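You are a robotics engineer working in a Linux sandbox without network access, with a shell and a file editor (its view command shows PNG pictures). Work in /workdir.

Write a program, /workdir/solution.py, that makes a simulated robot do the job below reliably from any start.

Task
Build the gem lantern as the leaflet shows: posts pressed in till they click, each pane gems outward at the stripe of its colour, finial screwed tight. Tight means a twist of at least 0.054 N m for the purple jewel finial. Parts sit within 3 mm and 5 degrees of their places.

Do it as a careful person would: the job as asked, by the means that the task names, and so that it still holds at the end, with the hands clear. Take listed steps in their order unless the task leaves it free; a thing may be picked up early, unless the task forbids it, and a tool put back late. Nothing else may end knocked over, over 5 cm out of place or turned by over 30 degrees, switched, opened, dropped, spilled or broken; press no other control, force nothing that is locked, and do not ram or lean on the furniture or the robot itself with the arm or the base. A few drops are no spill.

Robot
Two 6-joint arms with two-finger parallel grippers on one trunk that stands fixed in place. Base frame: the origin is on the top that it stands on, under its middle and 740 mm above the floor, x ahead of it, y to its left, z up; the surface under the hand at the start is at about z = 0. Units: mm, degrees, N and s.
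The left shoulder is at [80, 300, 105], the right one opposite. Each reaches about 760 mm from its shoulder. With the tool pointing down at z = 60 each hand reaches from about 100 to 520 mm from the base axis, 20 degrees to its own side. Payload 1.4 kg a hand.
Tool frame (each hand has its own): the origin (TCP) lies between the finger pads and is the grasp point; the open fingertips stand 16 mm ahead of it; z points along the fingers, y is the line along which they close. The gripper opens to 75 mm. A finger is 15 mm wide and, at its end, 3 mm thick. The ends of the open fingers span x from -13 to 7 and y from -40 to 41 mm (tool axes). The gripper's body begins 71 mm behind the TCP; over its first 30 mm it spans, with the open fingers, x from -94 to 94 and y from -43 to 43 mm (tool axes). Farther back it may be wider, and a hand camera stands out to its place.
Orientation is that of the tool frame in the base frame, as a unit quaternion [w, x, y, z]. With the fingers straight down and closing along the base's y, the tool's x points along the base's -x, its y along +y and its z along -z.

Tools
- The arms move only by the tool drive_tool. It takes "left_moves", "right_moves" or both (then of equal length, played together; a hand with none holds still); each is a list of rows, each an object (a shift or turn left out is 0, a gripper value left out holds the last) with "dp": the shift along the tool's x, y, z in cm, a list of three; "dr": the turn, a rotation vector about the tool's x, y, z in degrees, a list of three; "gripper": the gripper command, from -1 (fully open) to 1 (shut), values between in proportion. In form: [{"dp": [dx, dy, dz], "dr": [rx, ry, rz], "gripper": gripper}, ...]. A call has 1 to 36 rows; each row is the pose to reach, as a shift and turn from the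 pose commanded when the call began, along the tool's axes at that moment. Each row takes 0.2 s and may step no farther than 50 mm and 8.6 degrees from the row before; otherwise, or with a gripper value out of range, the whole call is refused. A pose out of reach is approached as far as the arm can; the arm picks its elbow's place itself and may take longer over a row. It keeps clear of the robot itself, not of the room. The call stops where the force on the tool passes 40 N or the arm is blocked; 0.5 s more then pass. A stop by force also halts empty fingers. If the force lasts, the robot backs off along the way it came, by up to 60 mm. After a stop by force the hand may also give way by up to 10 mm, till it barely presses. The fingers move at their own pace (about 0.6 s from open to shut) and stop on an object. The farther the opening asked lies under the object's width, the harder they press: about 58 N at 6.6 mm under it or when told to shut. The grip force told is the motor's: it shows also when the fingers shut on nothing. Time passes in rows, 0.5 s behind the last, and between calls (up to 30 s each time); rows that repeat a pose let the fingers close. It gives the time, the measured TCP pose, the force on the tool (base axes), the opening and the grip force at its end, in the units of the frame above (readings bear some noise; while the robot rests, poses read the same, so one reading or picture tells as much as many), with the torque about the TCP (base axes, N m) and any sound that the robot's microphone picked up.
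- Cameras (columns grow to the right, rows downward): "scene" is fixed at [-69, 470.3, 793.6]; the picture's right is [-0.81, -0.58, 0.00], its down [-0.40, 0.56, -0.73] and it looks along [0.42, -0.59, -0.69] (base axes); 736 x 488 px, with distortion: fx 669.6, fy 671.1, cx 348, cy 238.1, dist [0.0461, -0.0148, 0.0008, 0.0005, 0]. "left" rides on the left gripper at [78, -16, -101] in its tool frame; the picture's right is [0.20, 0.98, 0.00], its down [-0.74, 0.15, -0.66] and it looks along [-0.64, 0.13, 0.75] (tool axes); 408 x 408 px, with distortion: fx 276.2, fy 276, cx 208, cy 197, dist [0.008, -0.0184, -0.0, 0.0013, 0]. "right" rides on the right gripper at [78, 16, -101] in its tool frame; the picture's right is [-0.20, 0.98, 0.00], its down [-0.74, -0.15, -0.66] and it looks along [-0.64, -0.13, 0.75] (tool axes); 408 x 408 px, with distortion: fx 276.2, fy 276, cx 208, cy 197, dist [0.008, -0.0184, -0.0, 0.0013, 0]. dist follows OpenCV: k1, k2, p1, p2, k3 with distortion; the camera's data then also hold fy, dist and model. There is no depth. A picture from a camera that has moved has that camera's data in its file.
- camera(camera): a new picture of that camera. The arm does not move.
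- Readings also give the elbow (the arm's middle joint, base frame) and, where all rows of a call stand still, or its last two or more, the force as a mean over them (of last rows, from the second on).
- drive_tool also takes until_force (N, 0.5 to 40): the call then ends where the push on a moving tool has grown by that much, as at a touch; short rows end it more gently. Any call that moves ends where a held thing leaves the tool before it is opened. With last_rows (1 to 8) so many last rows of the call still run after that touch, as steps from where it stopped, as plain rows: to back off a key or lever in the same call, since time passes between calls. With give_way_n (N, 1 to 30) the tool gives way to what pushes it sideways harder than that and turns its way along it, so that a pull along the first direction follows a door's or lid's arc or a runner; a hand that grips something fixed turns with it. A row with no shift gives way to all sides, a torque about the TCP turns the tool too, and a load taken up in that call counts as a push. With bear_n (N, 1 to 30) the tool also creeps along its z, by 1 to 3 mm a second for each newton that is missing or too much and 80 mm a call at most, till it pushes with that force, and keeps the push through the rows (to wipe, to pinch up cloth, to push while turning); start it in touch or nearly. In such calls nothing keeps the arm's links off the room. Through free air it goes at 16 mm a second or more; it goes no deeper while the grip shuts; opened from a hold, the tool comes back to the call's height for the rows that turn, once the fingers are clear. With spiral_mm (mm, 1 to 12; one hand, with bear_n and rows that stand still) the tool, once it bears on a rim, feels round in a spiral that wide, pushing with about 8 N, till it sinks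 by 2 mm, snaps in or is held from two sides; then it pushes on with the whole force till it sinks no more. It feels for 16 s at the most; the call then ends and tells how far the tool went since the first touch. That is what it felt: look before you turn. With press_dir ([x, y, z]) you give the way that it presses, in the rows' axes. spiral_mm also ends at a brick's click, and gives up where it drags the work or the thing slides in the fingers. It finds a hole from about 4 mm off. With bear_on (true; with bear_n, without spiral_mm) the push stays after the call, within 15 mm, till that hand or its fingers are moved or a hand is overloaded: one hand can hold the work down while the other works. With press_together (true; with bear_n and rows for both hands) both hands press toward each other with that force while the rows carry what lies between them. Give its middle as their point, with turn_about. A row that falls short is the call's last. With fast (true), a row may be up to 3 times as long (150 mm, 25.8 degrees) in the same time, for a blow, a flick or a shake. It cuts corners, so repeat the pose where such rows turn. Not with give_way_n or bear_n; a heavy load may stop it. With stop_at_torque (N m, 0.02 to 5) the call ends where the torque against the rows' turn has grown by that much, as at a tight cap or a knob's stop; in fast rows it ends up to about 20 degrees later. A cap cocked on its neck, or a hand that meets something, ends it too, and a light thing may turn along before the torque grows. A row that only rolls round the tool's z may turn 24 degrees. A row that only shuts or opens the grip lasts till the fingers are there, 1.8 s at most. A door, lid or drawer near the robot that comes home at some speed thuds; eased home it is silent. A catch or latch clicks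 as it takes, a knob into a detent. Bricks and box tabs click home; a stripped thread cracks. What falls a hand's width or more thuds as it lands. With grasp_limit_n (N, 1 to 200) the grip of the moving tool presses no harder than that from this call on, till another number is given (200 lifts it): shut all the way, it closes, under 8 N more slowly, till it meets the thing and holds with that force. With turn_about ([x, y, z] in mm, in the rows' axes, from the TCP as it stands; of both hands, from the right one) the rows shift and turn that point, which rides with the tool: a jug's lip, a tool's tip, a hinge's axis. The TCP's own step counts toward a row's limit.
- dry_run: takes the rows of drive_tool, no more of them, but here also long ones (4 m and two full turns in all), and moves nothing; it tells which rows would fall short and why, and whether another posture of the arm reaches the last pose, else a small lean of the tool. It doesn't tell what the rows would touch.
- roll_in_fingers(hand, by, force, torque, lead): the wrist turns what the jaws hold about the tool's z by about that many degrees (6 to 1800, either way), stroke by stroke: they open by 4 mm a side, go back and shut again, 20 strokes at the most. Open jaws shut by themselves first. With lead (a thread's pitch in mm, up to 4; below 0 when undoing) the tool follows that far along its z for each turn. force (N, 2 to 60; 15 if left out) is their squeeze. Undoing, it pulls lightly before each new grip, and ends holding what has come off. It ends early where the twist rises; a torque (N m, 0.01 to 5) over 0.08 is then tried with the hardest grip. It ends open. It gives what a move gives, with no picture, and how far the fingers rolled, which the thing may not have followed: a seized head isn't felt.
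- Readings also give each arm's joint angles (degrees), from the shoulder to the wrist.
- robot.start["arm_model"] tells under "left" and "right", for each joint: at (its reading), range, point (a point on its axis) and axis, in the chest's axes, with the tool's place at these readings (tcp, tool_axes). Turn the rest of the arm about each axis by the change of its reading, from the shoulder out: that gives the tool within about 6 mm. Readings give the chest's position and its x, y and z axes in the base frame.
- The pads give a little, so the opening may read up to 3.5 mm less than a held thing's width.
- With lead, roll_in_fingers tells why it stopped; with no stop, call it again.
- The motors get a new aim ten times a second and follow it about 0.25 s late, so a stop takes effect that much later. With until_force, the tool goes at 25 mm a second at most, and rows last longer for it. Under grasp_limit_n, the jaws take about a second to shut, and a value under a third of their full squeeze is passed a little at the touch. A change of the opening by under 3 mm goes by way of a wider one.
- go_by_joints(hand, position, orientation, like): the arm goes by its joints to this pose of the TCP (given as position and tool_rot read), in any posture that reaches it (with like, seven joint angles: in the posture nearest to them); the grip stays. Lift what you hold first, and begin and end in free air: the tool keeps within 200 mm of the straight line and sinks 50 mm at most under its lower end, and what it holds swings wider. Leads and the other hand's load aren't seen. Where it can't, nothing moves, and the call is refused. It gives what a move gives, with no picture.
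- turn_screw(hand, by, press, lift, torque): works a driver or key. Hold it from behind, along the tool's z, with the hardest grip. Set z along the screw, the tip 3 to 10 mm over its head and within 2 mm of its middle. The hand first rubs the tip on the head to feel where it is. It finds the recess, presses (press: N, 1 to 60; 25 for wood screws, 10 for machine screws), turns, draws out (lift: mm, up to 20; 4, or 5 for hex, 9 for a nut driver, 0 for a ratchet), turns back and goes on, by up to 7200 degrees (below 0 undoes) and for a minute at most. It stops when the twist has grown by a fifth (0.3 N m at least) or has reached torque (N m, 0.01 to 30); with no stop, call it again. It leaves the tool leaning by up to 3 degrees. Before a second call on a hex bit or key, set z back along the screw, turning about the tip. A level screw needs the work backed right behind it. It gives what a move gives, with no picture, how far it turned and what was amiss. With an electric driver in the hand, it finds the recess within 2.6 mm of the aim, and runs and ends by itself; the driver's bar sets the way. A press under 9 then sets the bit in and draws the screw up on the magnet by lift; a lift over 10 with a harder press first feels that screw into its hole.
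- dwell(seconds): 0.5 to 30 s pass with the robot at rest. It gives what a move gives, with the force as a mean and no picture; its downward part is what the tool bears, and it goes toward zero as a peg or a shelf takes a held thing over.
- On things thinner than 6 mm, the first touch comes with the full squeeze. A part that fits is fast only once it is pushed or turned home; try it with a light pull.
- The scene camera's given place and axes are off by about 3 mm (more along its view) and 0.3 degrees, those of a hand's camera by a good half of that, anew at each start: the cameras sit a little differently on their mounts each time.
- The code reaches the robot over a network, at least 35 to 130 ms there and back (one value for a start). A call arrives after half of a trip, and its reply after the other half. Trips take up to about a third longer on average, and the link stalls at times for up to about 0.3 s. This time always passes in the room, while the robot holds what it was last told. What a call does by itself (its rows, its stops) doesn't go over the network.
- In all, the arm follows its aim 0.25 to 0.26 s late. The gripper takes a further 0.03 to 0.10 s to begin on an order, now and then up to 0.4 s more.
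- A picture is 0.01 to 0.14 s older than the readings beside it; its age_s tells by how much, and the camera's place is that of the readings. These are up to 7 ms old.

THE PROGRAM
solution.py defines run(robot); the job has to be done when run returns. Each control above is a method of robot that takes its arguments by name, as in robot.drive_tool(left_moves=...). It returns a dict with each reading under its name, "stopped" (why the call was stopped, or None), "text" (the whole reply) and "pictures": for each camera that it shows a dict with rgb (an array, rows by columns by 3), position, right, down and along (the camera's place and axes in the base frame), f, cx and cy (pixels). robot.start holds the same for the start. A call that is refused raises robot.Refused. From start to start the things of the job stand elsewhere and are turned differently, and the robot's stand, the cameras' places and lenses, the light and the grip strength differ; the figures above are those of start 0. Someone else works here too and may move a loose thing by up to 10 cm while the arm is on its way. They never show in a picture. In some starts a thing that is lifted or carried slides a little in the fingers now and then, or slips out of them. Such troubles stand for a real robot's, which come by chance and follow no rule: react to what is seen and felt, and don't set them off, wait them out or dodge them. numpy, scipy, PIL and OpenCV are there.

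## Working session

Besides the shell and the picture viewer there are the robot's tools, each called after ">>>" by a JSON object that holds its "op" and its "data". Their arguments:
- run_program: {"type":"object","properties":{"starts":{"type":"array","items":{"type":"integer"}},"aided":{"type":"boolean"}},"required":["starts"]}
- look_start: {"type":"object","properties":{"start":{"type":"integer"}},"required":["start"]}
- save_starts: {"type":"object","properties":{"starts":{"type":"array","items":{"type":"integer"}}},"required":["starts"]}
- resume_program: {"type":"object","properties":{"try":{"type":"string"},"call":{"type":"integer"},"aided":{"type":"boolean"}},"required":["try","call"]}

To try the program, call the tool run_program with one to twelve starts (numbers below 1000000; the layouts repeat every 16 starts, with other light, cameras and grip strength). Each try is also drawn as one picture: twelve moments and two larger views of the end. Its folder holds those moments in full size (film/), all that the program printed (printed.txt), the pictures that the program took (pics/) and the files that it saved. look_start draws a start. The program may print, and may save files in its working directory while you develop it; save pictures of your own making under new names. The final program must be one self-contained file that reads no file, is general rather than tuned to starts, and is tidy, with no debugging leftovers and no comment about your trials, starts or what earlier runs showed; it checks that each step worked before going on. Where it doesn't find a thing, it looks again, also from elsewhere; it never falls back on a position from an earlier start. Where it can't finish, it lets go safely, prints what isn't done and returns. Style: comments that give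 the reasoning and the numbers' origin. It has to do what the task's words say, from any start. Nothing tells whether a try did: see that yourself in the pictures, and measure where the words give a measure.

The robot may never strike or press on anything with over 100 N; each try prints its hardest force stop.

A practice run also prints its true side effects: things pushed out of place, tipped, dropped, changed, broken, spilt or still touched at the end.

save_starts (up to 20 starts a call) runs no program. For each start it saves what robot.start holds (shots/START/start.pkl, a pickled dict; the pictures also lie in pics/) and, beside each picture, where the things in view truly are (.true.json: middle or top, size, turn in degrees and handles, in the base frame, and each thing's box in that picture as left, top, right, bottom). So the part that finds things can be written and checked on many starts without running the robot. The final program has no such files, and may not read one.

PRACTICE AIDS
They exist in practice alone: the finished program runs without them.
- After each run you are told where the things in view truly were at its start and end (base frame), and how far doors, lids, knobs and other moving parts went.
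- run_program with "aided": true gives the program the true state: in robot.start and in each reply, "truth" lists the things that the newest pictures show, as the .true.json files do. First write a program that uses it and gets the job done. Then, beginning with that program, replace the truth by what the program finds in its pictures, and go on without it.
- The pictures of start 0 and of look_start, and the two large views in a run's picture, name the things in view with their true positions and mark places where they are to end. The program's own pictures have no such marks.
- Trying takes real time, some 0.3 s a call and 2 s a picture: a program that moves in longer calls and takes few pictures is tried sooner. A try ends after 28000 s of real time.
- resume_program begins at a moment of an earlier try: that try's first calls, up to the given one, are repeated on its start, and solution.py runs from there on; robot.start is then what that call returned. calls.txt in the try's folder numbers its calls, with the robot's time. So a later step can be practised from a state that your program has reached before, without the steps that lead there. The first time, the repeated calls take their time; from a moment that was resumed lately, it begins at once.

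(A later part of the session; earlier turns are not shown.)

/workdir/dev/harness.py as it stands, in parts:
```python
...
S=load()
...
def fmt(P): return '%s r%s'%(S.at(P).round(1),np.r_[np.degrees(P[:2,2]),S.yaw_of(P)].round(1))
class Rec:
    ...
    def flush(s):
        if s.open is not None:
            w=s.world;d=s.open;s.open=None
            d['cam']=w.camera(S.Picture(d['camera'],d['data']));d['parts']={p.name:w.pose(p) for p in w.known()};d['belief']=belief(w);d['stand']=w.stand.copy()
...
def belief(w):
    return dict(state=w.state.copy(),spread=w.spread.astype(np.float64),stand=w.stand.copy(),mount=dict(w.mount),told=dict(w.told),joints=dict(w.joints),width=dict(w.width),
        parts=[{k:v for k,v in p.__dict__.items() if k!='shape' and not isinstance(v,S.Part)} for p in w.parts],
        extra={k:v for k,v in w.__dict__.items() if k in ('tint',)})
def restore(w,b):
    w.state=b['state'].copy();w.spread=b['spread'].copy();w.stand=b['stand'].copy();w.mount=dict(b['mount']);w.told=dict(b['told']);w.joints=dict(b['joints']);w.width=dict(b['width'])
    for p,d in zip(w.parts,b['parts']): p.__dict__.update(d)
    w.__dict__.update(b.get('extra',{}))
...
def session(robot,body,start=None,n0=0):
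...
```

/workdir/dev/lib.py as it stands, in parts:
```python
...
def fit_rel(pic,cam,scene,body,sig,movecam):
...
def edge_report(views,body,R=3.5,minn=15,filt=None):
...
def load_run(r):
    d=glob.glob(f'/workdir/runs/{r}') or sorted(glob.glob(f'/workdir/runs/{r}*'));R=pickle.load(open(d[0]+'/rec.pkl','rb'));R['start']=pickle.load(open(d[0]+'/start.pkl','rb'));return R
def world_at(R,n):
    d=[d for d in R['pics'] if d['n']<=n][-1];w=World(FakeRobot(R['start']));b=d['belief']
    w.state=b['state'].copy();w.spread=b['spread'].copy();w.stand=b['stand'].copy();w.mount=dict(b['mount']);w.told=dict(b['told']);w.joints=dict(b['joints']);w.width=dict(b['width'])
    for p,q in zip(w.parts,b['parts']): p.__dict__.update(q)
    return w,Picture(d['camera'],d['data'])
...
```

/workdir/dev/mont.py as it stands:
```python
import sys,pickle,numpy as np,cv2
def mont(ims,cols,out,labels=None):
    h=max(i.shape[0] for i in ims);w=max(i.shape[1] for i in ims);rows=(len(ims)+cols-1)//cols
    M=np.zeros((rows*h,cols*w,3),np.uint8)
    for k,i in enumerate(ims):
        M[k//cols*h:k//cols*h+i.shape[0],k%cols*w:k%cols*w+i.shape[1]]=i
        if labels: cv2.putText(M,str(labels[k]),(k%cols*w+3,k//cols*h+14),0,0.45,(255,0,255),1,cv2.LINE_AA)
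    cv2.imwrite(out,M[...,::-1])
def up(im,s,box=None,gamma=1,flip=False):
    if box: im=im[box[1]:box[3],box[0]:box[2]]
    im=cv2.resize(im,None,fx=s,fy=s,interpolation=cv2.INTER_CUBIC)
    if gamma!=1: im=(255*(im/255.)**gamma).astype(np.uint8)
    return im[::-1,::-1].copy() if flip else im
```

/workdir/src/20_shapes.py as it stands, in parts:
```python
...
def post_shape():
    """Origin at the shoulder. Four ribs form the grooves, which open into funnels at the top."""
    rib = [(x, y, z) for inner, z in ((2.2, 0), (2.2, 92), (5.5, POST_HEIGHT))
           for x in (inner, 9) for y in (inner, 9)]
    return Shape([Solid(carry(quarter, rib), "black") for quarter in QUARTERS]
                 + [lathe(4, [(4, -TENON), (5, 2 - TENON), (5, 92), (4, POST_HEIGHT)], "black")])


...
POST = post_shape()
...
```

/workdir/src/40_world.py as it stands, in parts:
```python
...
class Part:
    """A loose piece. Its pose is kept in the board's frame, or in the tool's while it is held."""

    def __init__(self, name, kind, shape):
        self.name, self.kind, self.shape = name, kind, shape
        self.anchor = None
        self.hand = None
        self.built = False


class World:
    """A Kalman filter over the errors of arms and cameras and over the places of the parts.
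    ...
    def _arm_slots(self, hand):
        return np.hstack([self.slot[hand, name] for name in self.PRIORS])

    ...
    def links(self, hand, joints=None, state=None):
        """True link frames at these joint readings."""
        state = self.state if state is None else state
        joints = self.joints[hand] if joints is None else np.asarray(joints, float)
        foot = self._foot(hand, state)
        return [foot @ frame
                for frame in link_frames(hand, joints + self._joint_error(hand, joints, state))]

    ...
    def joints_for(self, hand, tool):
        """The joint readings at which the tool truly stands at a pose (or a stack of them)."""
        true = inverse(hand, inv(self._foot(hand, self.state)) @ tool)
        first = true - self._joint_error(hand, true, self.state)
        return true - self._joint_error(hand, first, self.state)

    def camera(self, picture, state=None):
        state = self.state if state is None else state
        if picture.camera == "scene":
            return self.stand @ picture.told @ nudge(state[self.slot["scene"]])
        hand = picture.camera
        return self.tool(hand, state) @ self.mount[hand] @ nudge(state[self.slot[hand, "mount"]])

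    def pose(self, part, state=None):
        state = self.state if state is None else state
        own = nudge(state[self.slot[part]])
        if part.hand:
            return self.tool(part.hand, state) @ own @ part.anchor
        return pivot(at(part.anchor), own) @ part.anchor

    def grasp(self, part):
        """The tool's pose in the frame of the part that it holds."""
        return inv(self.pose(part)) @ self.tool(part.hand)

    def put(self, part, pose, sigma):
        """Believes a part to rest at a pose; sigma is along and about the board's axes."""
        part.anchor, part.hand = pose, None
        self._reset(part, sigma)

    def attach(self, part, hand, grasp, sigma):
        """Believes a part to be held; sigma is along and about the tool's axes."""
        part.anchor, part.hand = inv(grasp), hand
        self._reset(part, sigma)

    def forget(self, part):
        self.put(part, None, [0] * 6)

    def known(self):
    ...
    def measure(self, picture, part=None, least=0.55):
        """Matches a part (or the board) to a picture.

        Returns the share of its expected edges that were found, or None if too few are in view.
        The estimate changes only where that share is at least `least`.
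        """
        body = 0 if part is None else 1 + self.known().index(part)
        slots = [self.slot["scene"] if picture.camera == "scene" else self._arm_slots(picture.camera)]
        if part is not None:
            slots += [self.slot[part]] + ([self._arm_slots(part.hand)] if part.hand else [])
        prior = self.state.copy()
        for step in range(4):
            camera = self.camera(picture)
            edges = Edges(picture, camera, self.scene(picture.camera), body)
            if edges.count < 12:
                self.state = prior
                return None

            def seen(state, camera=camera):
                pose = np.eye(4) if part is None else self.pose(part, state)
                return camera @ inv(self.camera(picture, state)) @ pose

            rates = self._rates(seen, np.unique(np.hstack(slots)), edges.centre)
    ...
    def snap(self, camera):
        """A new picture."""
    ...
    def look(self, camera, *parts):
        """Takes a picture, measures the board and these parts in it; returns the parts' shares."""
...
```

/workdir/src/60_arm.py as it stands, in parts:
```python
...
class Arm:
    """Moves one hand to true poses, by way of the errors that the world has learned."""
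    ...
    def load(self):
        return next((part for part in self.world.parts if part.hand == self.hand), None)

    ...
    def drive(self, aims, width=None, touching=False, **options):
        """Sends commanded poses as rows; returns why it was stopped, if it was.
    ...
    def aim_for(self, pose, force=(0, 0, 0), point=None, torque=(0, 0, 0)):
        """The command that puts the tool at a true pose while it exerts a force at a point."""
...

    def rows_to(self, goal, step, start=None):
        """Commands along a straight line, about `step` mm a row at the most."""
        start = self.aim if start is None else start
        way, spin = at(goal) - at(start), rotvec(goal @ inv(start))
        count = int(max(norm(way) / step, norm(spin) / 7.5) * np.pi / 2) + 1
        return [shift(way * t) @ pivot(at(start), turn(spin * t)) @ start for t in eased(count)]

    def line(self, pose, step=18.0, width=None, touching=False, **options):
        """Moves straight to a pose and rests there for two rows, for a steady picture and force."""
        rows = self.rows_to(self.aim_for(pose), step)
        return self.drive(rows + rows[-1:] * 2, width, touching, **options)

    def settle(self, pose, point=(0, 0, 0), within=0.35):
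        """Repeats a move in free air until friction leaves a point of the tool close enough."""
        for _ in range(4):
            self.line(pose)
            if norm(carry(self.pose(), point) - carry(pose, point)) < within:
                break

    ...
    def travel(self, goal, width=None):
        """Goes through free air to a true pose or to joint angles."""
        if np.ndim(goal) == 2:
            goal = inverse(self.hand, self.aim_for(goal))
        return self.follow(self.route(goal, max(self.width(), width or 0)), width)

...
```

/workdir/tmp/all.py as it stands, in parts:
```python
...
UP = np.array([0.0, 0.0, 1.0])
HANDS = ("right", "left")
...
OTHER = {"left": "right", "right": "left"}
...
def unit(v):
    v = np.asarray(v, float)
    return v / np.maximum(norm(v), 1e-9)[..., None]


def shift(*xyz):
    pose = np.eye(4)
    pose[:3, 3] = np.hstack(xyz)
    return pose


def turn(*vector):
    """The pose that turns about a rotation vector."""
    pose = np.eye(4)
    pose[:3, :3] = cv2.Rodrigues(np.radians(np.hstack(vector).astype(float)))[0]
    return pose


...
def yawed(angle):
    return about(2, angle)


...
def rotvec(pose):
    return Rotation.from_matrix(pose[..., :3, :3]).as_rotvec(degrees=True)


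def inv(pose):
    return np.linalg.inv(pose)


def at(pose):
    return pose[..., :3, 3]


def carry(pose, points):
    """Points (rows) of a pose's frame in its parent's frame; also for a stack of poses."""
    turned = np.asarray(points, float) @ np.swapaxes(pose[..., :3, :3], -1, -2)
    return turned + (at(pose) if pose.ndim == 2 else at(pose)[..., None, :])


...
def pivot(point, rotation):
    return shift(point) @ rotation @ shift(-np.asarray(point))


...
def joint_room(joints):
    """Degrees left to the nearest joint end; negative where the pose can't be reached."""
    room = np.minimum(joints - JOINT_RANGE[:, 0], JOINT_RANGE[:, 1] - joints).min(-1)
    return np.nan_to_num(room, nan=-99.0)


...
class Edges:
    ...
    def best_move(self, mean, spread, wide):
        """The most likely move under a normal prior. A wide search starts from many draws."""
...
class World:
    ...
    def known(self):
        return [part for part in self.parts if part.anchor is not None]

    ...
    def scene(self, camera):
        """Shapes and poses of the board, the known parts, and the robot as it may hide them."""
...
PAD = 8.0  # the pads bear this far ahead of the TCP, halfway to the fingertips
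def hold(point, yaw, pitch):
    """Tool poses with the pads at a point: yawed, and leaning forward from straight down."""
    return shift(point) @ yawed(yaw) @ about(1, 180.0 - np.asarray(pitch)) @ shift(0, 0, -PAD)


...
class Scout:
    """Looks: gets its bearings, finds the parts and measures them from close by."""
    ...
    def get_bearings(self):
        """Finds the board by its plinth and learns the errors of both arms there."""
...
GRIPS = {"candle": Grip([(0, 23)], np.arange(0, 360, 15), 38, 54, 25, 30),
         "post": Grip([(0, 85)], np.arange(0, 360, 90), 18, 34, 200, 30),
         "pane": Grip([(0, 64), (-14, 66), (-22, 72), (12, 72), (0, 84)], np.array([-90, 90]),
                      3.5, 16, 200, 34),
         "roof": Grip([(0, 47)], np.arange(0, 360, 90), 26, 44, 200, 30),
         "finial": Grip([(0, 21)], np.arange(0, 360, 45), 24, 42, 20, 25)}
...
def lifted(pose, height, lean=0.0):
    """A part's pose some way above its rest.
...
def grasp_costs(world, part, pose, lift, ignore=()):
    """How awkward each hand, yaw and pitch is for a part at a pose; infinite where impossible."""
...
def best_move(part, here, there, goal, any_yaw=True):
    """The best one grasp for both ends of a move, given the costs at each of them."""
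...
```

```bash
cd /workdir; python - <<'E'
s=open('src/40_world.py').read()
s=s.replace('''    """A loose piece. Its pose is kept in the board's frame, or in the tool's while it is held."""''','''    """A loose piece. Its pose is kept relative to the board, a hand, or the part it stands on."""''')
s=s.replace('''        self.hand = None
        self.built''','''        self.hand = None
        self.base = None
        self.built''')
s=s.replace('''        return pivot(at(part.anchor), own) @ part.anchor
''','''        return self.pose(part.base, state) @ pivot(at(part.anchor), own) @ part.anchor
''')
s=s.replace('''    def pose(self, part, state=None):
        state =''','''    def pose(self, part, state=None):
        """A part's pose in the board's frame; None stands for the board."""
        if part is None:
            return np.eye(4)
        state =''')
s=s.replace('''    def put(self, part, pose, sigma):
        """Believes a part to rest at a pose; sigma is along and about the board's axes."""
        part.anchor, part.hand = pose, None''','''    def put(self, part, pose, sigma, base=None):
        """Believes a part to rest at a pose; sigma is along and about the axes of its base."""
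        part.anchor, part.hand, part.base = inv(self.pose(base)) @ pose, None, base''')
s=s.replace('''        part.anchor, part.hand = inv(grasp), hand
''','''        part.anchor, part.hand, part.base = inv(grasp), hand, None
''')
s=s.replace('''        self.put(part, None, [0] * 6)
''','''        part.anchor = part.hand = part.base = None
''')
s=s.replace('''        if part is not None:
            slots += [self.slot[part]] + ([self._arm_slots(part.hand)] if part.hand else [])
''','''        link = part
        while link:
            slots += [self.slot[link]] + ([self._arm_slots(link.hand)] if link.hand else [])
            link = link.base
''')
s=s.replace('''                pose = np.eye(4) if part is None else self.pose(part, state)
                return camera @ inv(self.camera(picture, state)) @ pose
''','''                return camera @ inv(self.camera(picture, state)) @ self.pose(part, state)
''')
open('src/40_world.py','w').write(s)
s=open('src/60_arm.py').read()
s=s.replace('''    def rows_to(''','''    def reachable(self, pose):
        """The pose, tipped outward about the fingertips as far as it takes to get that high."""
        tip = carry(pose, [0, 0, 2 * PAD])
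        axis = unit(np.cross(tip - at(self.world.links(self.hand)[0]), UP))
        for angle in range(0, 40, 2):
            tipped = pivot(tip, turn(axis * angle)) @ pose
            if joint_room(self.world.joints_for(self.hand, tipped)) > 0.5:
                return tipped
        return pose

    def rows_to(''')
open('src/60_arm.py','w').write(s)
s=open('dev/harness.py').read()
s=s.replace("{k:v for k,v in p.__dict__.items() if k!='shape' and not isinstance(v,S.Part)}","{k:(('part',v.name) if isinstance(v,S.Part) else v) for k,v in p.__dict__.items() if k!='shape'}")
s=s.replace("p.__dict__.update(d)","p.__dict__.update({k:([q for q in w.parts if q.name==v[1]][0] if isinstance(v,tuple) and v and v[0]=='part' else v) for k,v in d.items()})")
s+='''def true_pose(rec,part):
    O=[t for n,t in rec.truth.items() if 'project board' in n][0]['centre']
    t=[t for n,t in rec.truth.items() if part.name in n]
    if t: return S.shift(np.array(t[0]['centre'])-[O[0]-35,O[1],0])@S.yawed(t[0]['yaw'])@S.shift(0,0,-t[0]['size'][2]/2)
def checkpoint(rec,name,arms):
    rec.flush();pickle.dump(dict(n=rec.n,belief=belief(rec.world),aims={h:a.aim for h,a in arms.items()},start=rec.start,truth=rec.truth),open(f'ck_{name}.pkl','wb'));print('CK',name,rec.n)
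def resumed(robot,path,body):
    c=pickle.load(open(glob.glob('/workdir/runs/'+path)[0],'rb'))
    def b(rec):
        rec.truth={**c['truth'],**rec.truth}
        B=S.Builder(rec);restore(B.world,c['belief'])
        for h,a in B.arms.items(): a.aim=c['aims'][h]
        body(rec,B)
    session(robot,b,c['start'],c['n'])
'''
open('dev/harness.py','w').write(s)
s=open('dev/lib.py').read()
s=s.replace("p.__dict__.update(q)","p.__dict__.update({k:([x for x in w.parts if x.name==v[1]][0] if isinstance(v,tuple) and v and v[0]=='part' else v) for k,v in q.items()})")
open('dev/lib.py','w').write(s)
E
cat > src/85_handle.py <<'E'
# ---------------------------------------------------------------- picking and placing

class Builder:
    def __init__(self, robot):
        self.world = World(robot)
        self.arms = {hand: Arm(self.world, hand) for hand in HANDS}
        self.scout = Scout(self.world, self.arms)

    def over(self, arm, part, grasp):
        """The tool's pose straight above a grasp, with the fingertips clear of the part's top."""
        pose = self.world.pose(part)
        depth = carry(pose, part.shape.corners)[:, 2].max() - carry(pose @ grasp, [0, 0, 2 * PAD])[2]
        return arm.reachable(shift(UP * (depth + 15)) @ pose @ grasp)

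    def pick(self, arm, part, grasp):
        world, grip = self.world, GRIPS[part.kind]
        arm.travel(self.over(arm, part, grasp), grip.opening)
        world.look(arm.hand, part)
        arm.line(self.over(arm, part, grasp))
        arm.line(world.pose(part) @ grasp, 10)
        world.look(arm.hand, part)
        arm.settle(world.pose(part) @ grasp)
        rest = world.pose(part)
        arm.grip(0, grip.squeeze, touching=True, rows=6)
        # Flat pads set the part's place between them; along them it stays where it was seen.
        error = inv(arm.pose()) @ rest @ grasp
        error = shift(at(error) * [1, 0, 1]) @ turn(rotvec(error) * [0, 1, 0])
        world.attach(part, arm.hand, grasp @ inv(error), [0.6, 0.3, 0.6, 0.5, 0.8, 0.7])
        return rest


E
cat > solution.py <<'E'
import sys; sys.path.insert(0,'/workdir/dev')
from harness import *
from sol import *
def body(rec):
    B=Builder(rec);w=B.world;sc=B.scout
    sc.get_bearings()
    for part in (w.candle,w.roof,w.finial):
        P=true_pose(rec,part)
        if P is not None: w.put(part,P,[2,2,.5,.5,.5,2])
    B.arms['left'].grip(75);checkpoint(rec,'a',B.arms)
    post=w.posts[0];g=shift(45,-45,33)
    m=best_move(post,grasp_costs(w,post,w.pose(post),30),grasp_costs(w,post,g,30),g)
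    arm=B.arms[m.hand];oth=B.arms[OTHER[m.hand]];print(m)
    rest=B.pick(arm,post,m.grasp)
    w.look(arm.hand,post)
    arm.line(lifted(rest,30)@w.grasp(post),5)
    w.look(arm.hand,post)
    arm.travel(lifted(m.goal,30)@w.grasp(post))
    w.look(arm.hand,post)
    # observer
    tip=at(g)+[0,0,10];d=tip-at(w.links(oth.hand)[0]);yaw=np.degrees(np.arctan2(d[1],d[0]))
    oth.travel(hold(tip,yaw,50)@shift(0,0,-75),75)
    w.look(oth.hand,post)
    for z in (16,14):
        arm.settle(lifted(m.goal,z)@w.grasp(post),carry(inv(w.grasp(post)),[0,0,-12]))
        w.look(arm.hand,post);w.look(oth.hand,post)
    arm.settle(lifted(m.goal,14)@w.grasp(post),carry(inv(w.grasp(post)),[0,0,-12]))
    checkpoint(rec,'b',B.arms)
    G=w.grasp(post)
    for z in (10,6,3,0):
        arm.line(lifted(m.goal,z)@G,2,touching=True);print('z',z,fmt(w.pose(post)))
        w.snap(oth.hand)
    for f in (5,10,15,20,25,30):
        a=arm.aim_for(m.goal@G,[0,0,-f],at(g));r=arm.rows_to(a,2);arm.drive(r+r[-1:]*3,touching=True);print('f',f,fmt(w.pose(post)))
        w.snap(oth.hand)
        if 'click' in arm.heard: break
    arm.line(m.goal@G,2,touching=True)
    arm.grip(34);w.put(post,m.goal,[1,1,1,1,1,2],w.plinth)
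    arm.line(B.over(arm,post,G),8)
    w.look(arm.hand,post);w.look(oth.hand,post)
def run(robot): session(robot,body)
E
```

```text
(no output)
```

>>> {"op": "run_program", "data": {"starts": [5], "aided": true}}

```text
start 5: the program ran to its end; ended at 117 s after 76 calls; force stops 3, the hardest at 41 N; side effects: none; picture: runs/008_start5/film.png
truly, at the start (base frame, mm): battery candle middle [300.0, -109.0, 38.0], turned 178.0 degrees; blue gem pane middle [403.0, 355.0, 58.0], turned -90.0 degrees; yellow gem pane middle [403.0, 235.0, 58.0], turned -90.0 degrees; green gem pane middle [403.0, -145.0, 58.0], turned -90.0 degrees; red gem pane middle [403.0, -265.0, 58.0], turned -90.0 degrees; black lantern roof middle [277.0, -227.0, 40.0], turned 93.0 degrees; grooved corner post middle [260.0, 360.0, 70.0], turned -90.0 degrees; grooved corner post middle [260.0, 310.0, 70.0], turned -90.0 degrees; grooved corner post middle [260.0, 260.0, 70.0], turned -90.0 degrees; grooved corner post middle [260.0, 210.0, 70.0], turned -90.0 degrees; purple jewel finial middle [314.0, -338.0, 25.0], turned -116.0 degrees; lantern project board middle [345.0, 45.0, 16.0], turned -90.0 degrees; black lantern plinth middle [310.0, 45.0, 21.0], turned -90.0 degrees; white washing basket middle [415.0, 590.0, 30.0], turned -90.0 degrees; pink t-shirt middle [314.0, 585.0, 36.0], its own corners (two of the hem, then the upper outer ends) [[307.0, 649.0, 5.0], [294.0, 617.0, 6.0], [333.0, 507.0, 5.0], [282.0, 663.0, 6.0]], the middle of its top edge [346.0, 644.0, 37.0], 20% lying open; gem lantern leaflet middle [614.0, 45.0, 133.0], turned -86.0 degrees
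truly, at the end (base frame, mm): battery candle middle [300.0, -109.0, 38.0], turned 178.0 degrees; blue gem pane middle [403.0, 355.0, 58.0], turned -90.0 degrees; yellow gem pane middle [403.0, 235.0, 58.0], turned -90.0 degrees; green gem pane middle [403.0, -145.0, 58.0], turned -90.0 degrees; red gem pane middle [403.0, -265.0, 58.0], turned -90.0 degrees; black lantern roof middle [277.0, -227.0, 40.0], turned 93.0 degrees; grooved corner post middle [260.0, 260.0, 70.0], turned -90.0 degrees; grooved corner post middle [446.0, 16.0, 18.0], turned -90.0 degrees; purple jewel finial middle [314.0, -338.0, 25.0], turned -116.0 degrees; black lantern plinth middle [310.0, 44.0, 21.0], turned -90.0 degrees; lantern project board middle [345.0, 45.0, 16.0], turned -90.0 degrees; gem lantern leaflet middle [614.0, 45.0, 133.0], turned -86.0 degrees
calls 76 real 151 cpu 4
```

```bash
cd /workdir; sed -n '/CK a/,$p' runs/008_start5/out.txt | cut -c1-220 | grep -v '^ *\(board\|\[\)' | head -90
```

```text
CK a 18
Move(cost=np.float64(0.8223843585765933), part=<sol.Part object at 0x7f17bd105810>, hand='left', grasp=array([[ 0. ,  1. , -0. ,  0. ],
19 L pick>travel>follow 24  t50 [263.2 206.1 154.4] F [0.4 0.1 0.8] w 33.9 g0  
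20 PIC left pick>look
       plinth 0.98 [ 0.3 -0.  33. ] r[ 0.  0. -0.] sd[0.1 0.1 0.  0.  0.  0. ] dcam [1.1 1.2 0.1]
       post 1 0.75 [-49.6 163.6  26. ] r[ 0.3 -0.3  0.7] sd[0.2 0.3 0.1 0.2 0.1 0.5] dcam [-0.1  0.2 -0.2]
21 L pick>line 3  t51 [262.8 202.8 155.1] F [-0.3  0.8 -0.7] w 33.9 g0  
22 L pick>line 8  t53 [263.1 205.  117.4] F [ 0.  -0.3  0. ] w 33.9 g0  
23 PIC left pick>look
       plinth 1.00 [ 0.2  0.  33. ] r[ 0.  0. -0.] sd[0.1 0.1 0.  0.  0.  0. ] dcam [-0.3 -0.   0.1]
       post 1 0.77 [-49.7 163.6  26. ] r[ 0.2 -0.2  0.5] sd[0.2 0.3 0.1 0.2 0.1 0.3] dcam [ 0.   0.  -0.2]
24 L pick>settle>line 3  t55 [263.7 204.5 118.4] F [ 0.9 -0.7  0.6] w 33.9 g0  
25 L pick>settle>line 3  t56 [263.7 204.5 118.4] F [ 1.  -0.2  0.5] w 33.9 g0  
26 L pick>settle>line 3  t57 [263.  204.7 117.4] F [ 0.6 -0.3  0.6] w 33.9 g0  
27 L pick>settle>line 3  t58 [263.1 204.6 117.3] F [-0.5  0.5 -0.5] w 33.9 g0  
28 L pick>grip 6 {'grasp_limit_n': 200} t60 [264.  204.4 117.9] F [-1.   0.2 -0. ] w 17.2 g54  
29 PIC left look
       plinth 0.94 [ 0.2  0.  33. ] r[ 0.  0. -0.] sd[0.1 0.1 0.  0.  0.  0. ] dcam [-0.1  0.3  0.6]
       post 1 0.91 [-49.3 165.5  27.4] r[ 0.6 -0.3  0.1] sd[0.5 0.2 0.6 0.2 0.3 0.5] dcam [ 0. -0.  0.]
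30 L line 12  t63 [264.5 203.1 146.2] F [-1.1  0.2 -1.3] w 17.2 g54  
31 PIC left look
       plinth 0.95 [ 0.2 -0.  33. ] r[ 0.  0. -0.] sd[0.1 0.1 0.  0.  0.  0. ] dcam [0.1 0.2 0.2]
       post 1 0.90 [-48.8 164.7  55.7] r[ 0.7 -0.3  0.6] sd[0.5 0.2 0.6 0.2 0.3 0.4] dcam [ 0.  0. -0.]
32 L travel>follow 13  t66 [354.   -3.9 154.3] F [-0.9  1.2 -0.6] w 17.2 g54  
33 PIC left look
       plinth 1.00 [ 0.2 -0.  33. ] r[ 0.  0. -0.] sd[0.1 0.1 0.  0.  0.  0. ] dcam [0.6 0.4 0.5]
       post 1 0.88 [ 43.9 -42.3  63.7] r[-0.1 -0.4 -0. ] sd[0.5 0.2 0.6 0.1 0.2 0.4] dcam [ 0.  0. -0.]
34 R travel>follow 26  t72 [322.1 -24.4 135.2] F [-6.3 -7.5 12.8] w 75.1 g0  
35 PIC right look
       plinth 0.89 [ 0.2 -0.  33. ] r[ 0.  0. -0.] sd[0.1 0.1 0.  0.  0.  0. ] dcam [ 0.8 -1.7  1.5]
       post 1 0.91 [ 61.9 -12.4  61. ] r[-3.1 -5.9  1.8] sd[0.4 0.2 0.5 0.1 0.2 0.4] dcam [ 0.7 -0.4  0. ]
36 L settle>line 4  t74 [366.1  16.3 135.9] F [8.5 4.2 3.2] w 17.2 g54  
37 L settle>line 5  t76 [364.6  13.1 136.3] F [ 7.1 13.7 -5.7] w 17.2 g54  
38 L settle>line 4  t77 [362.    4.2 136.7] F [10.1 19.4 -8.4] w 17.2 g54  
39 L settle>line 4  t78 [360.7   2.6 137.3] F [18.3 16.9 -3.2] w 17.2 g54  
40 PIC left look
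       plinth 0.00 [ 0.1  0.  33. ] r[ 0.  0. -0.] sd[0.1 0.1 0.  0.  0.  0. ] dcam [0. 0. 0.]
       post 1 0.78 [ 51.7 -32.1  48.6] r[-1.2 -2.   0.5] sd[0.4 0.2 0.5 0.1 0.2 0.3] dcam [0. 0. 0.]
41 PIC right look
       plinth 0.93 [ 0.2  0.  33. ] r[ 0.  0. -0.] sd[0.1 0.1 0.  0.  0.  0. ] dcam [-0.  -0.  -0.4]
       post 1 0.98 [ 52.5 -29.8  48. ] r[-1.1 -2.3  0.8] sd[0.4 0.2 0.5 0.1 0.2 0.3] dcam [-0.4 -0.2  0.2]
42 L settle>line 4  t80 [359.3   0.8 137.3] F [21.4 19.6 -0.8] w 17.2 g54  
43 L settle>line 3  t81 [358.8   0.2 137.2] F [20.8 21.4 -1.4] w 17.2 g54  left hand out of reach, approached as far as the arm can: row 1 (row 1: the arm would meet the other arm; short by 7.0 mm and 2.0 degrees)
44 L settle>line 3  t81 [358.8   0.1 137.1] F [20.7 21.3 -2.7] w 17.2 g54  left hand out of reach, approached as far as the arm can: row 1 (row 1: the arm would meet the other arm; short by 8.0 mm and 2.0 degrees)
45 L settle>line 3  t82 [358.8  -0.1 137.1] F [21.2 21.5 -2.6] w 17.2 g54  left hand out of reach, approached as far as the arm can: row 1 (row 1: the arm would meet the other arm; short by 8.0 mm and 2.0 degrees)
46 PIC left look
       plinth 0.03 [ 0.1  0.  33. ] r[ 0.  0. -0.] sd[0.1 0.1 0.  0.  0.  0. ] dcam [0. 0. 0.]
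       post 1 0.81 [ 50.8 -35.2  48.1] r[-1.3 -1.4  0.7] sd[0.4 0.2 0.5 0.1 0.2 0.3] dcam [0.  0.  0.1]
47 PIC right look
       plinth 0.92 [ 0.1  0.  33. ] r[ 0.  0. -0.] sd[0.1 0.1 0.  0.  0.  0. ] dcam [0.  0.3 0.1]
       post 1 0.98 [ 51.8 -32.5  47.9] r[-1.2 -1.6  1. ] sd[0.4 0.2 0.5 0.1 0.1 0.3] dcam [-0.2 -0.1  0.1]
48 L settle>line 3  t83 [358.8  -0.3 137.1] F [21.5 21.3 -2.9] w 17.2 g54  left hand out of reach, approached as far as the arm can: row 1 (row 1: the arm would meet the other arm; short by 10.0 mm and 2.0 degrees)
49 L settle>line 3  t84 [359.1  -0.5 137. ] F [20.6 22.5 -3.3] w 17.2 g54  left hand out of reach, approached as far as the arm can: row 1 (row 1: the arm would meet the other arm; short by 8.0 mm and 2.0 degrees)
50 L settle>line 3  t85 [359.1  -0.6 137. ] F [21.1 22.4 -3.4] w 17.2 g54  left hand out of reach, approached as far as the arm can: row 1 (row 1: the arm would meet the other arm; short by 9.0 mm and 2.0 degrees)
51 L settle>line 3  t85 [359.2  -0.7 137. ] F [20.8 23.4 -3.7] w 17.2 g54  left hand out of reach, approached as far as the arm can: row 1 (row 1: the arm would meet the other arm; short by 8.0 mm and 2.0 degrees)
CK b 51
52 L line 10  t87 [358.9  -0.9 136.9] F [21.4 21.1  0. ] w 17.2 g54  left hand out of reach, approached as far as the arm can: row 4 (row 4: the arm would meet the other arm; short by 4.0 mm and 1.0 degrees)
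z 10 [ 51.9 -37.8  48.5] r[-1.4 -0.9  1. ]
53 PIC right 
54 L line 6  t89 [358.4  -1.2 136.2] F [20.2 24.7  1.7] w 17.2 g54  
z 6 [ 51.2 -38.3  47.7] r[-1.3 -0.8  1.1]
55 PIC right 
56 L line 5  t90 [358.1  -1.4 135.7] F [23.2 23.1  8.8] w 17.2 g54  
z 3 [ 51.4 -38.8  47.2] r[-1.6 -0.6  1.4]
57 PIC right 
58 L line 5  t92 [357.3  -1.8 135.1] F [23.4 25.  11. ] w 17.2 g54  
z 0 [ 50.9 -39.5  46.6] r[-1.8 -0.5  1.5]
59 PIC right 
60 L  7  t94 [357.5  -2.2 134.7] F [23.4 25.7 12.7] w 17.2 g54  
f 5 [ 51.  -40.   46.2] r[-1.7 -0.4  1.4]
61 PIC right 
62 L  7  t96 [365.6   9.3 136.2] F [26.3 26.3 15.7] w 17.2 g54 stopped in row 6 (left hand): the force on the tool passed its limit at 40 N (the readings are from after the stop) (hand on the other arm); the commanded po
f 10 [ 63.3 -23.3  48.3] r[-4.4 -3.6  2.3]
63 PIC right 
64 L  28  t102 [362.9   8.3 127.5] F [ 6.7  7.3 27.4] w 17.2 g54  stops so far: 1, the hardest at 40 N
f 15 [ 59.  -24.8  39.5] r[-3.3 -3.4  2.1]
65 PIC right 
66 L  7  t104 [363.4   8.  125.7] F [ 5.5  7.5 29.2] w 17.2 g54  stops so far: 1, the hardest at 40 N
f 20 [ 59.3 -24.8  37.7] r[-3.2 -3.6  1.9]
67 PIC right 
68 L  7  t106 [363.2   7.5 125.3] F [ 4.7  8.4 31.3] w 17.4 g55  stops so far: 1, the hardest at 40 N
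f 25 [ 58.8 -25.2  37.3] r[-3.  -3.6  1.7]
69 PIC right 
70 L  7  t107 [368.4   9.9 133.7] F [ 0.   1.5 11.5] w 17.4 g54 stopped in row 5 (left hand): the force on the tool passed its limit at 41 N (the readings are from after the stop) (hand on the other arm); the commanded p
f 30 [ 67.5 -22.3  46. ] r[-5.2 -3.9  2.5]
71 PIC right 
72 L line 22  t112 [373.9   4.  125.1] F [ 3.1  5.8 19.2] w 17.4 g54 stopped in row 22 (left hand): the force on the tool passed its limit at 40 N (the readings are from after the stop); the commanded pose is now the mea
73 L grip 3  t114 [372.4   3.7 122.8] F [-0.5  1.6 -0.1] w 34.2 g0  stops so far: 3, the hardest at 41 N
74 L line 11  t116 [364.3   8.3 154.7] F [ 6.2  5.4 -8.4] w 34.3 g1  stops so far: 3, the hardest at 41 N
75 PIC left look
```

```bash
cd /workdir/dev; python show.py 008 20 23 33 35 41 47 s=1.6; cp ../tmp/a.png ../tmp/b.png; python show.py 008 35 41 47 s=7 p="post 1" z=0 r=42 raw g=.5
```

```text
(no output)
```

View /workdir/tmp/b.png

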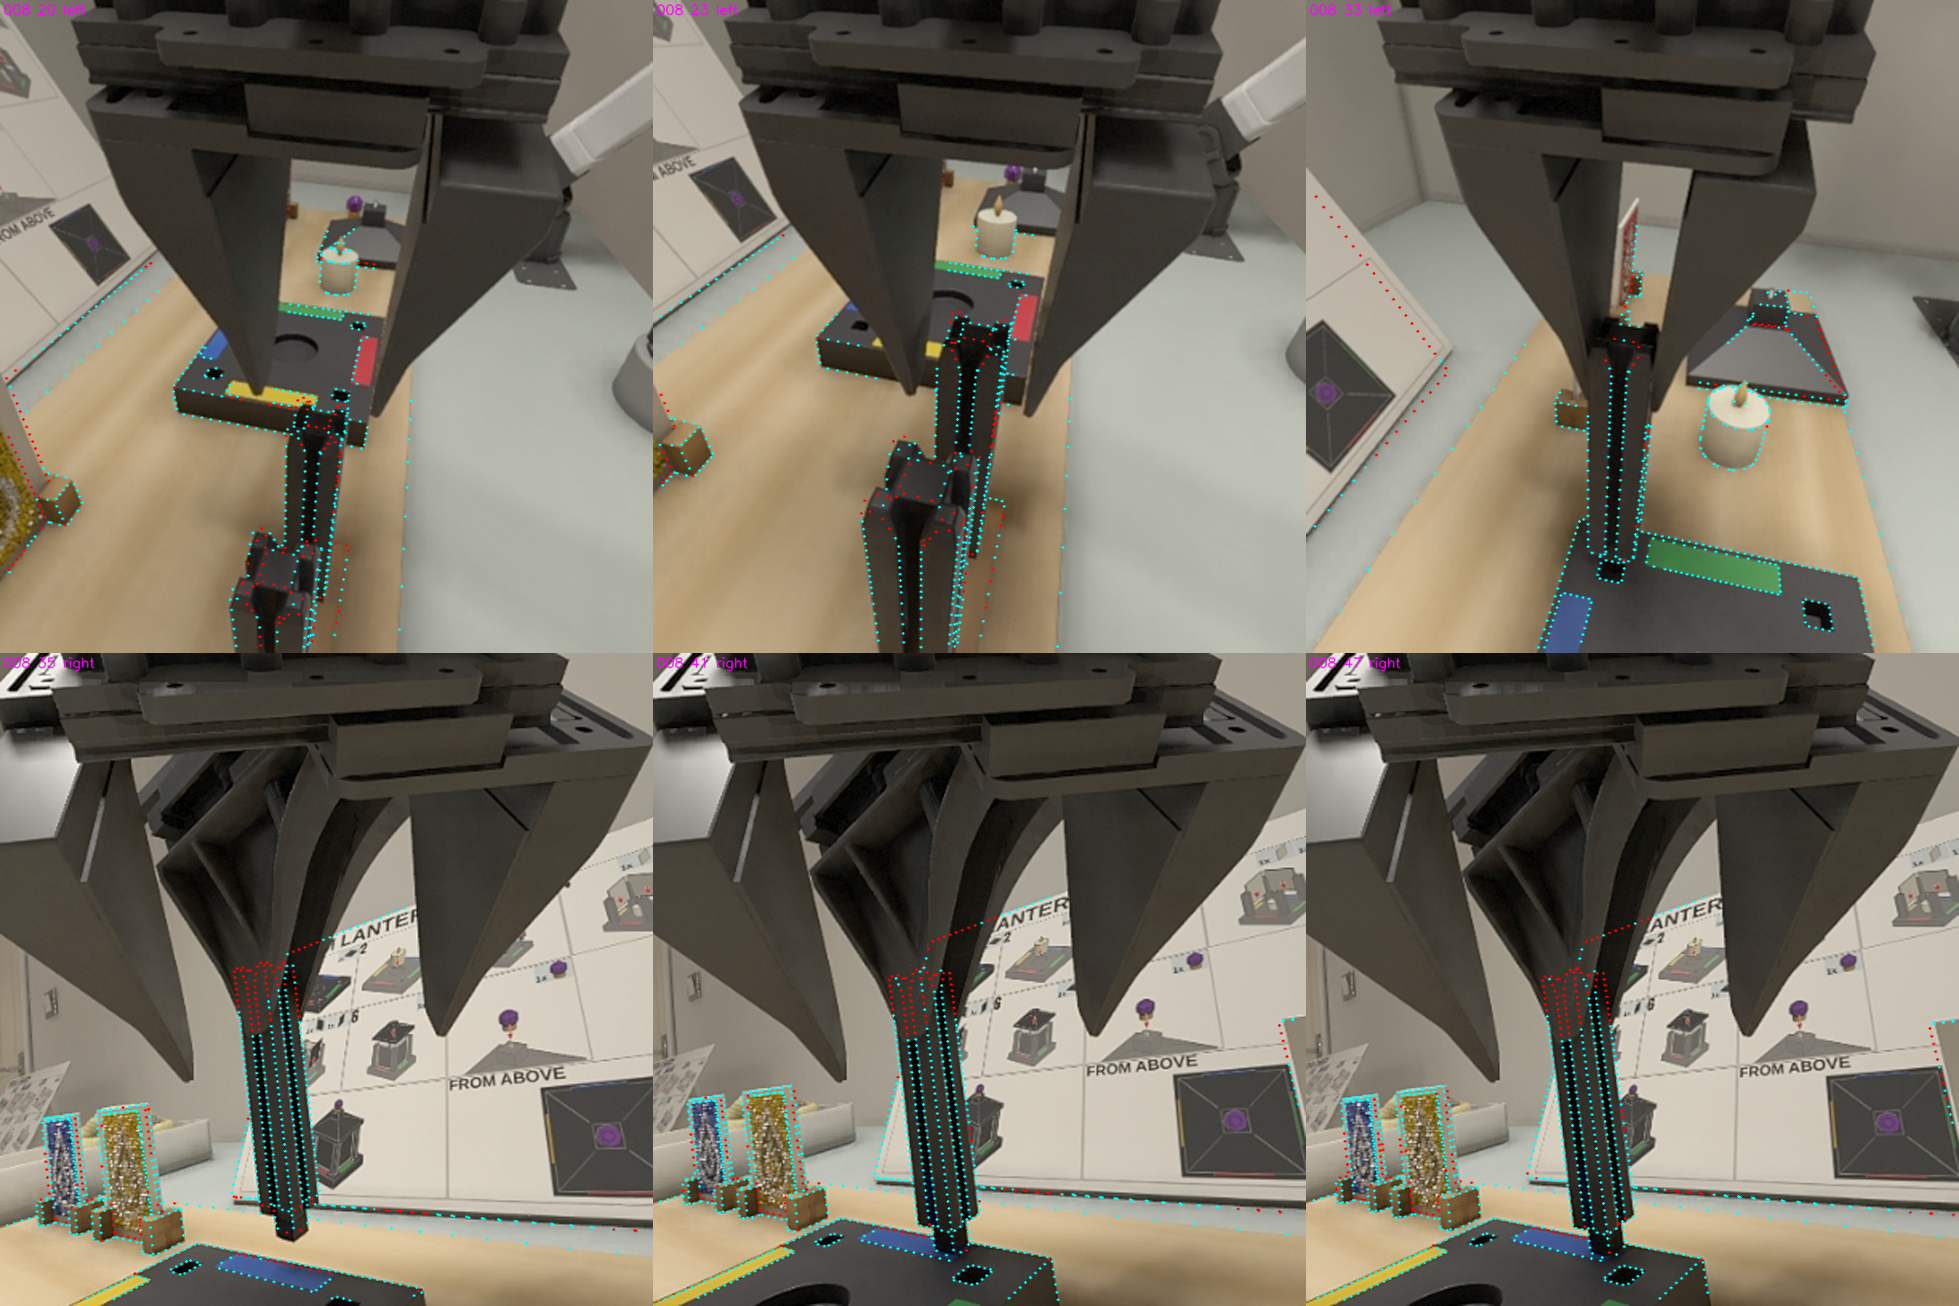

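View /workdir/tmp/a.png

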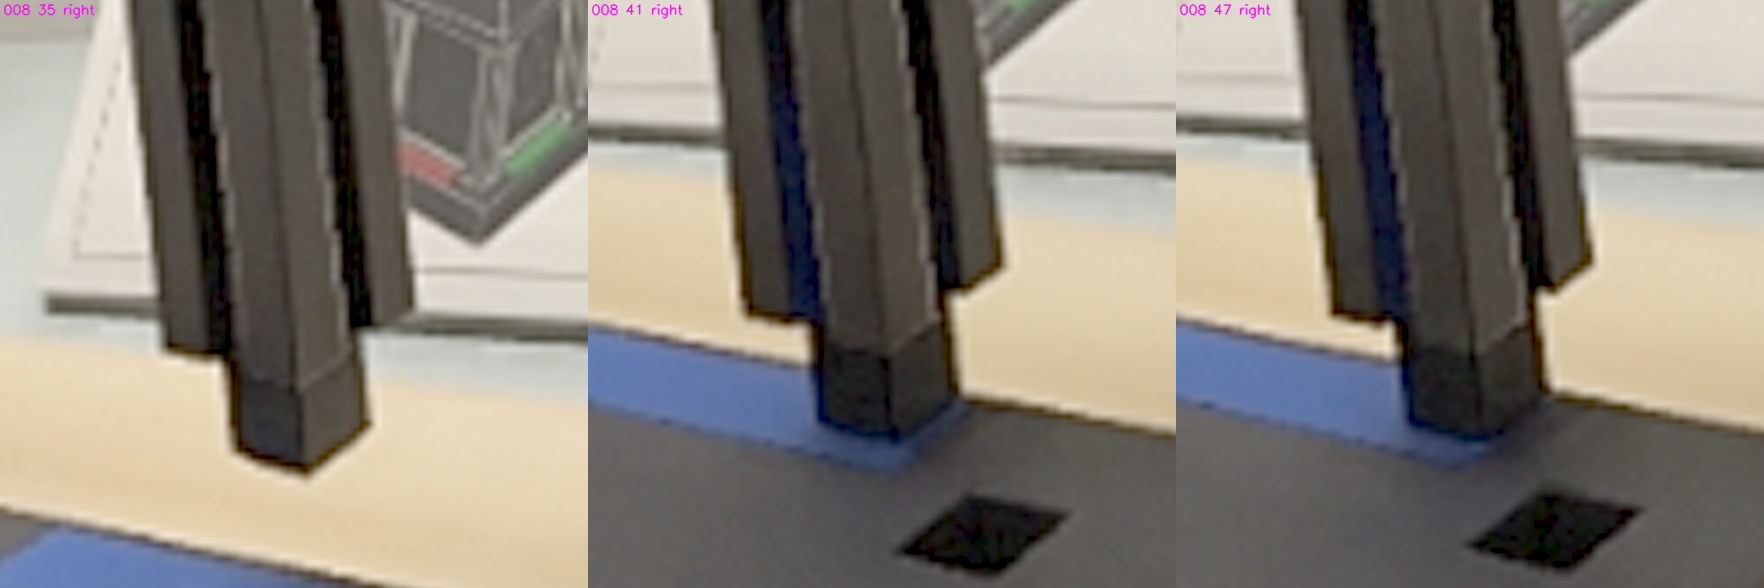

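```bash
cd /workdir; sed -i 's/\[(4, -TENON), (5, 2 - TENON), (5, 92), (4, POST_HEIGHT)\]/[(5, -TENON), (5, 96)]/' src/20_shapes.py; cd dev; cat > t8.py <<'E'
from lib import *
from show import scene_of
R=load_run('008');V=[]
for n in (20,23,29,31,33,35,41,47):
    w,p=world_at(R,n);sc=w.scene(p.camera);cam=w.camera(p)
    for part in w.posts[:2]:
        b=1+w.known().index(part)
        P,sh,e=fit_rel(p,cam,sc,b,[.5,.5,.3,.3,.3,.5],False)
        if P is not None: sc[b]=(POST,P);V.append((p,cam,[sc[b]]+sc[:b]+sc[b+1:]));print(n,part.name,sh)
edge_report(V,0,R=3,minn=8)
ims=[]
for n,box in ((23,[200,20,290,150]),(29,[200,20,290,150]),(33,[165,150,255,280]),(31,[165,150,255,280])):
    ims.append(up(world_at(R,n)[1].rgb,5,box,.5,True))
mont(ims,4,'../tmp/a.png')
E
python t8.py
```

```text
20 post 1 0.7568504395760738
20 post 2 0.7278214696696491
23 post 1 0.7786348689823666
23 post 2 0.775979079935171
29 post 1 0.9040644374058877
29 post 2 0.7715351720762602
31 post 1 0.8990413277702181
31 post 2 0.6786718072938098
33 post 1 0.8870593001180703
35 post 1 0.8980481610078177
41 post 1 0.9473427770874582
47 post 1 0.9522616171559746
0 mid [ 9.  9. 50.] dir [0. 0. 1.] -> [ 9.   9.4 50. ] n 119 sc 2.1 cond 0.12
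0 mid [ 3.8  3.8 96. ] dir [0.4 0.4 0.9] -> [ 3.3  4.1 96.1] n 14 sc 2.2 cond 0.31
0 mid [ 2.2  9.  46. ] dir [ 0.  0. -1.] -> [ 2.4  9.  46. ] n 118 sc 2.2 cond 0.08
0 mid [ 3.8  9.  96. ] dir [0.4 0.  0.9] -> [ 3.7  8.6 96.1] n 24 sc 1.8 cond 0.20
1 mid [-9.   5.6  0. ] dir [ 0. -1.  0.] -> [-9.   5.6  0.2] n 16 sc 1.8 cond 0.46
1 mid [-9.   2.2 46. ] dir [ 0.  0. -1.] -> [-9.8  1.4 46. ] n 211 sc 2.1 cond 0.41
1 mid [-2.2  9.  46. ] dir [ 0.  0. -1.] -> [-2.4  9.6 46. ] n 111 sc 2.3 cond 0.07
1 mid [-2.2  5.6 92. ] dir [-0. -1.  0.] -> [-2.6  5.6 94.2] n 9 sc 2.3 cond 0.04
1 mid [-9.  9. 50.] dir [0. 0. 1.] -> [-9.2  8.2 50. ] n 225 sc 2.1 cond 0.40
1 mid [-3.8  3.8 96. ] dir [-0.4  0.4  0.9] -> [-5.5  3.2 95.6] n 12 sc 1.7 cond 0.36
1 mid [-3.8  9.  96. ] dir [ 0.4  0.  -0.9] -> [-3.5  8.4 96.2] n 27 sc 1.6 cond 0.16
2 mid [-9.  -5.6  0. ] dir [-0. -1.  0.] -> [-9.  -5.6 -0.4] n 8 sc 1.9 cond 0.40
2 mid [-9.  -2.2 46. ] dir [ 0.  0. -1.] -> [-9.6 -2.4 46. ] n 142 sc 2.2 cond 0.43
2 mid [-2.2 -9.  46. ] dir [ 0.  0. -1.] -> [-2.4 -9.4 46. ] n 96 sc 2.4 cond 0.00
2 mid [-9. -9. 50.] dir [ 0.  0. -1.] -> [-8.8 -9.2 50. ] n 222 sc 2.0 cond 0.43
2 mid [-3.9 -9.  96. ] dir [-0.4  0.   0.9] -> [-4.2 -7.8 95.8] n 17 sc 1.5 cond 0.10
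2 mid [-9.  -3.8 96. ] dir [ 0.   0.4 -0.9] -> [-8.8 -4.4 95.8] n 17 sc 1.9 cond 0.02
3 mid [ 2.2 -9.  46. ] dir [ 0.  0. -1.] -> [ 1.8 -9.2 46. ] n 108 sc 2.3 cond 0.00
3 mid [ 9. -9. 50.] dir [ 0.  0. -1.] -> [ 9.2 -8.2 50. ] n 90 sc 2.2 cond 0.00
3 mid [ 3.8 -9.  96. ] dir [ 0.4 -0.   0.9] -> [ 3.7 -8.8 96.1] n 20 sc 1.6 cond 0.14
3 mid [ 9.  -3.9 96. ] dir [ 0.   0.4 -0.9] -> [ 8.4 -3.1 96.3] n 17 sc 1.3 cond 0.05
4 mid [ 5. -0. 96.] dir [0. 1. 0.] -> [ 4.2 -0.  98.8] n 14 sc 2.0 cond 0.04
4 mid [ 5. -5. 42.] dir [ 0.  0. -1.] -> [ 5.  -4.6 42. ] n 12 sc 2.2 cond 0.00
4 mid [-5. -5. 42.] dir [ 0.  0. -1.] -> [-4.6 -4.8 42. ] n 12 sc 2.0 cond 0.00
4 mid [-0. -5. 96.] dir [-1.  0.  0.] -> [-0.  -3.4 99. ] n 33 sc 1.8 cond 0.19
4 mid [-5.  0. 96.] dir [-0. -1.  0.] -> [-4.8 -0.  98.6] n 14 sc 2.2 cond 0.02
4 mid [ 0.  5. 96.] dir [ 1. -0.  0.] -> [ 0.   4.4 96.8] n 32 sc 1.8 cond 0.21
4 mid [-5.  5. 42.] dir [ 0.  0. -1.] -> [-5.8  3.8 42. ] n 13 sc 1.9 cond 0.22
```

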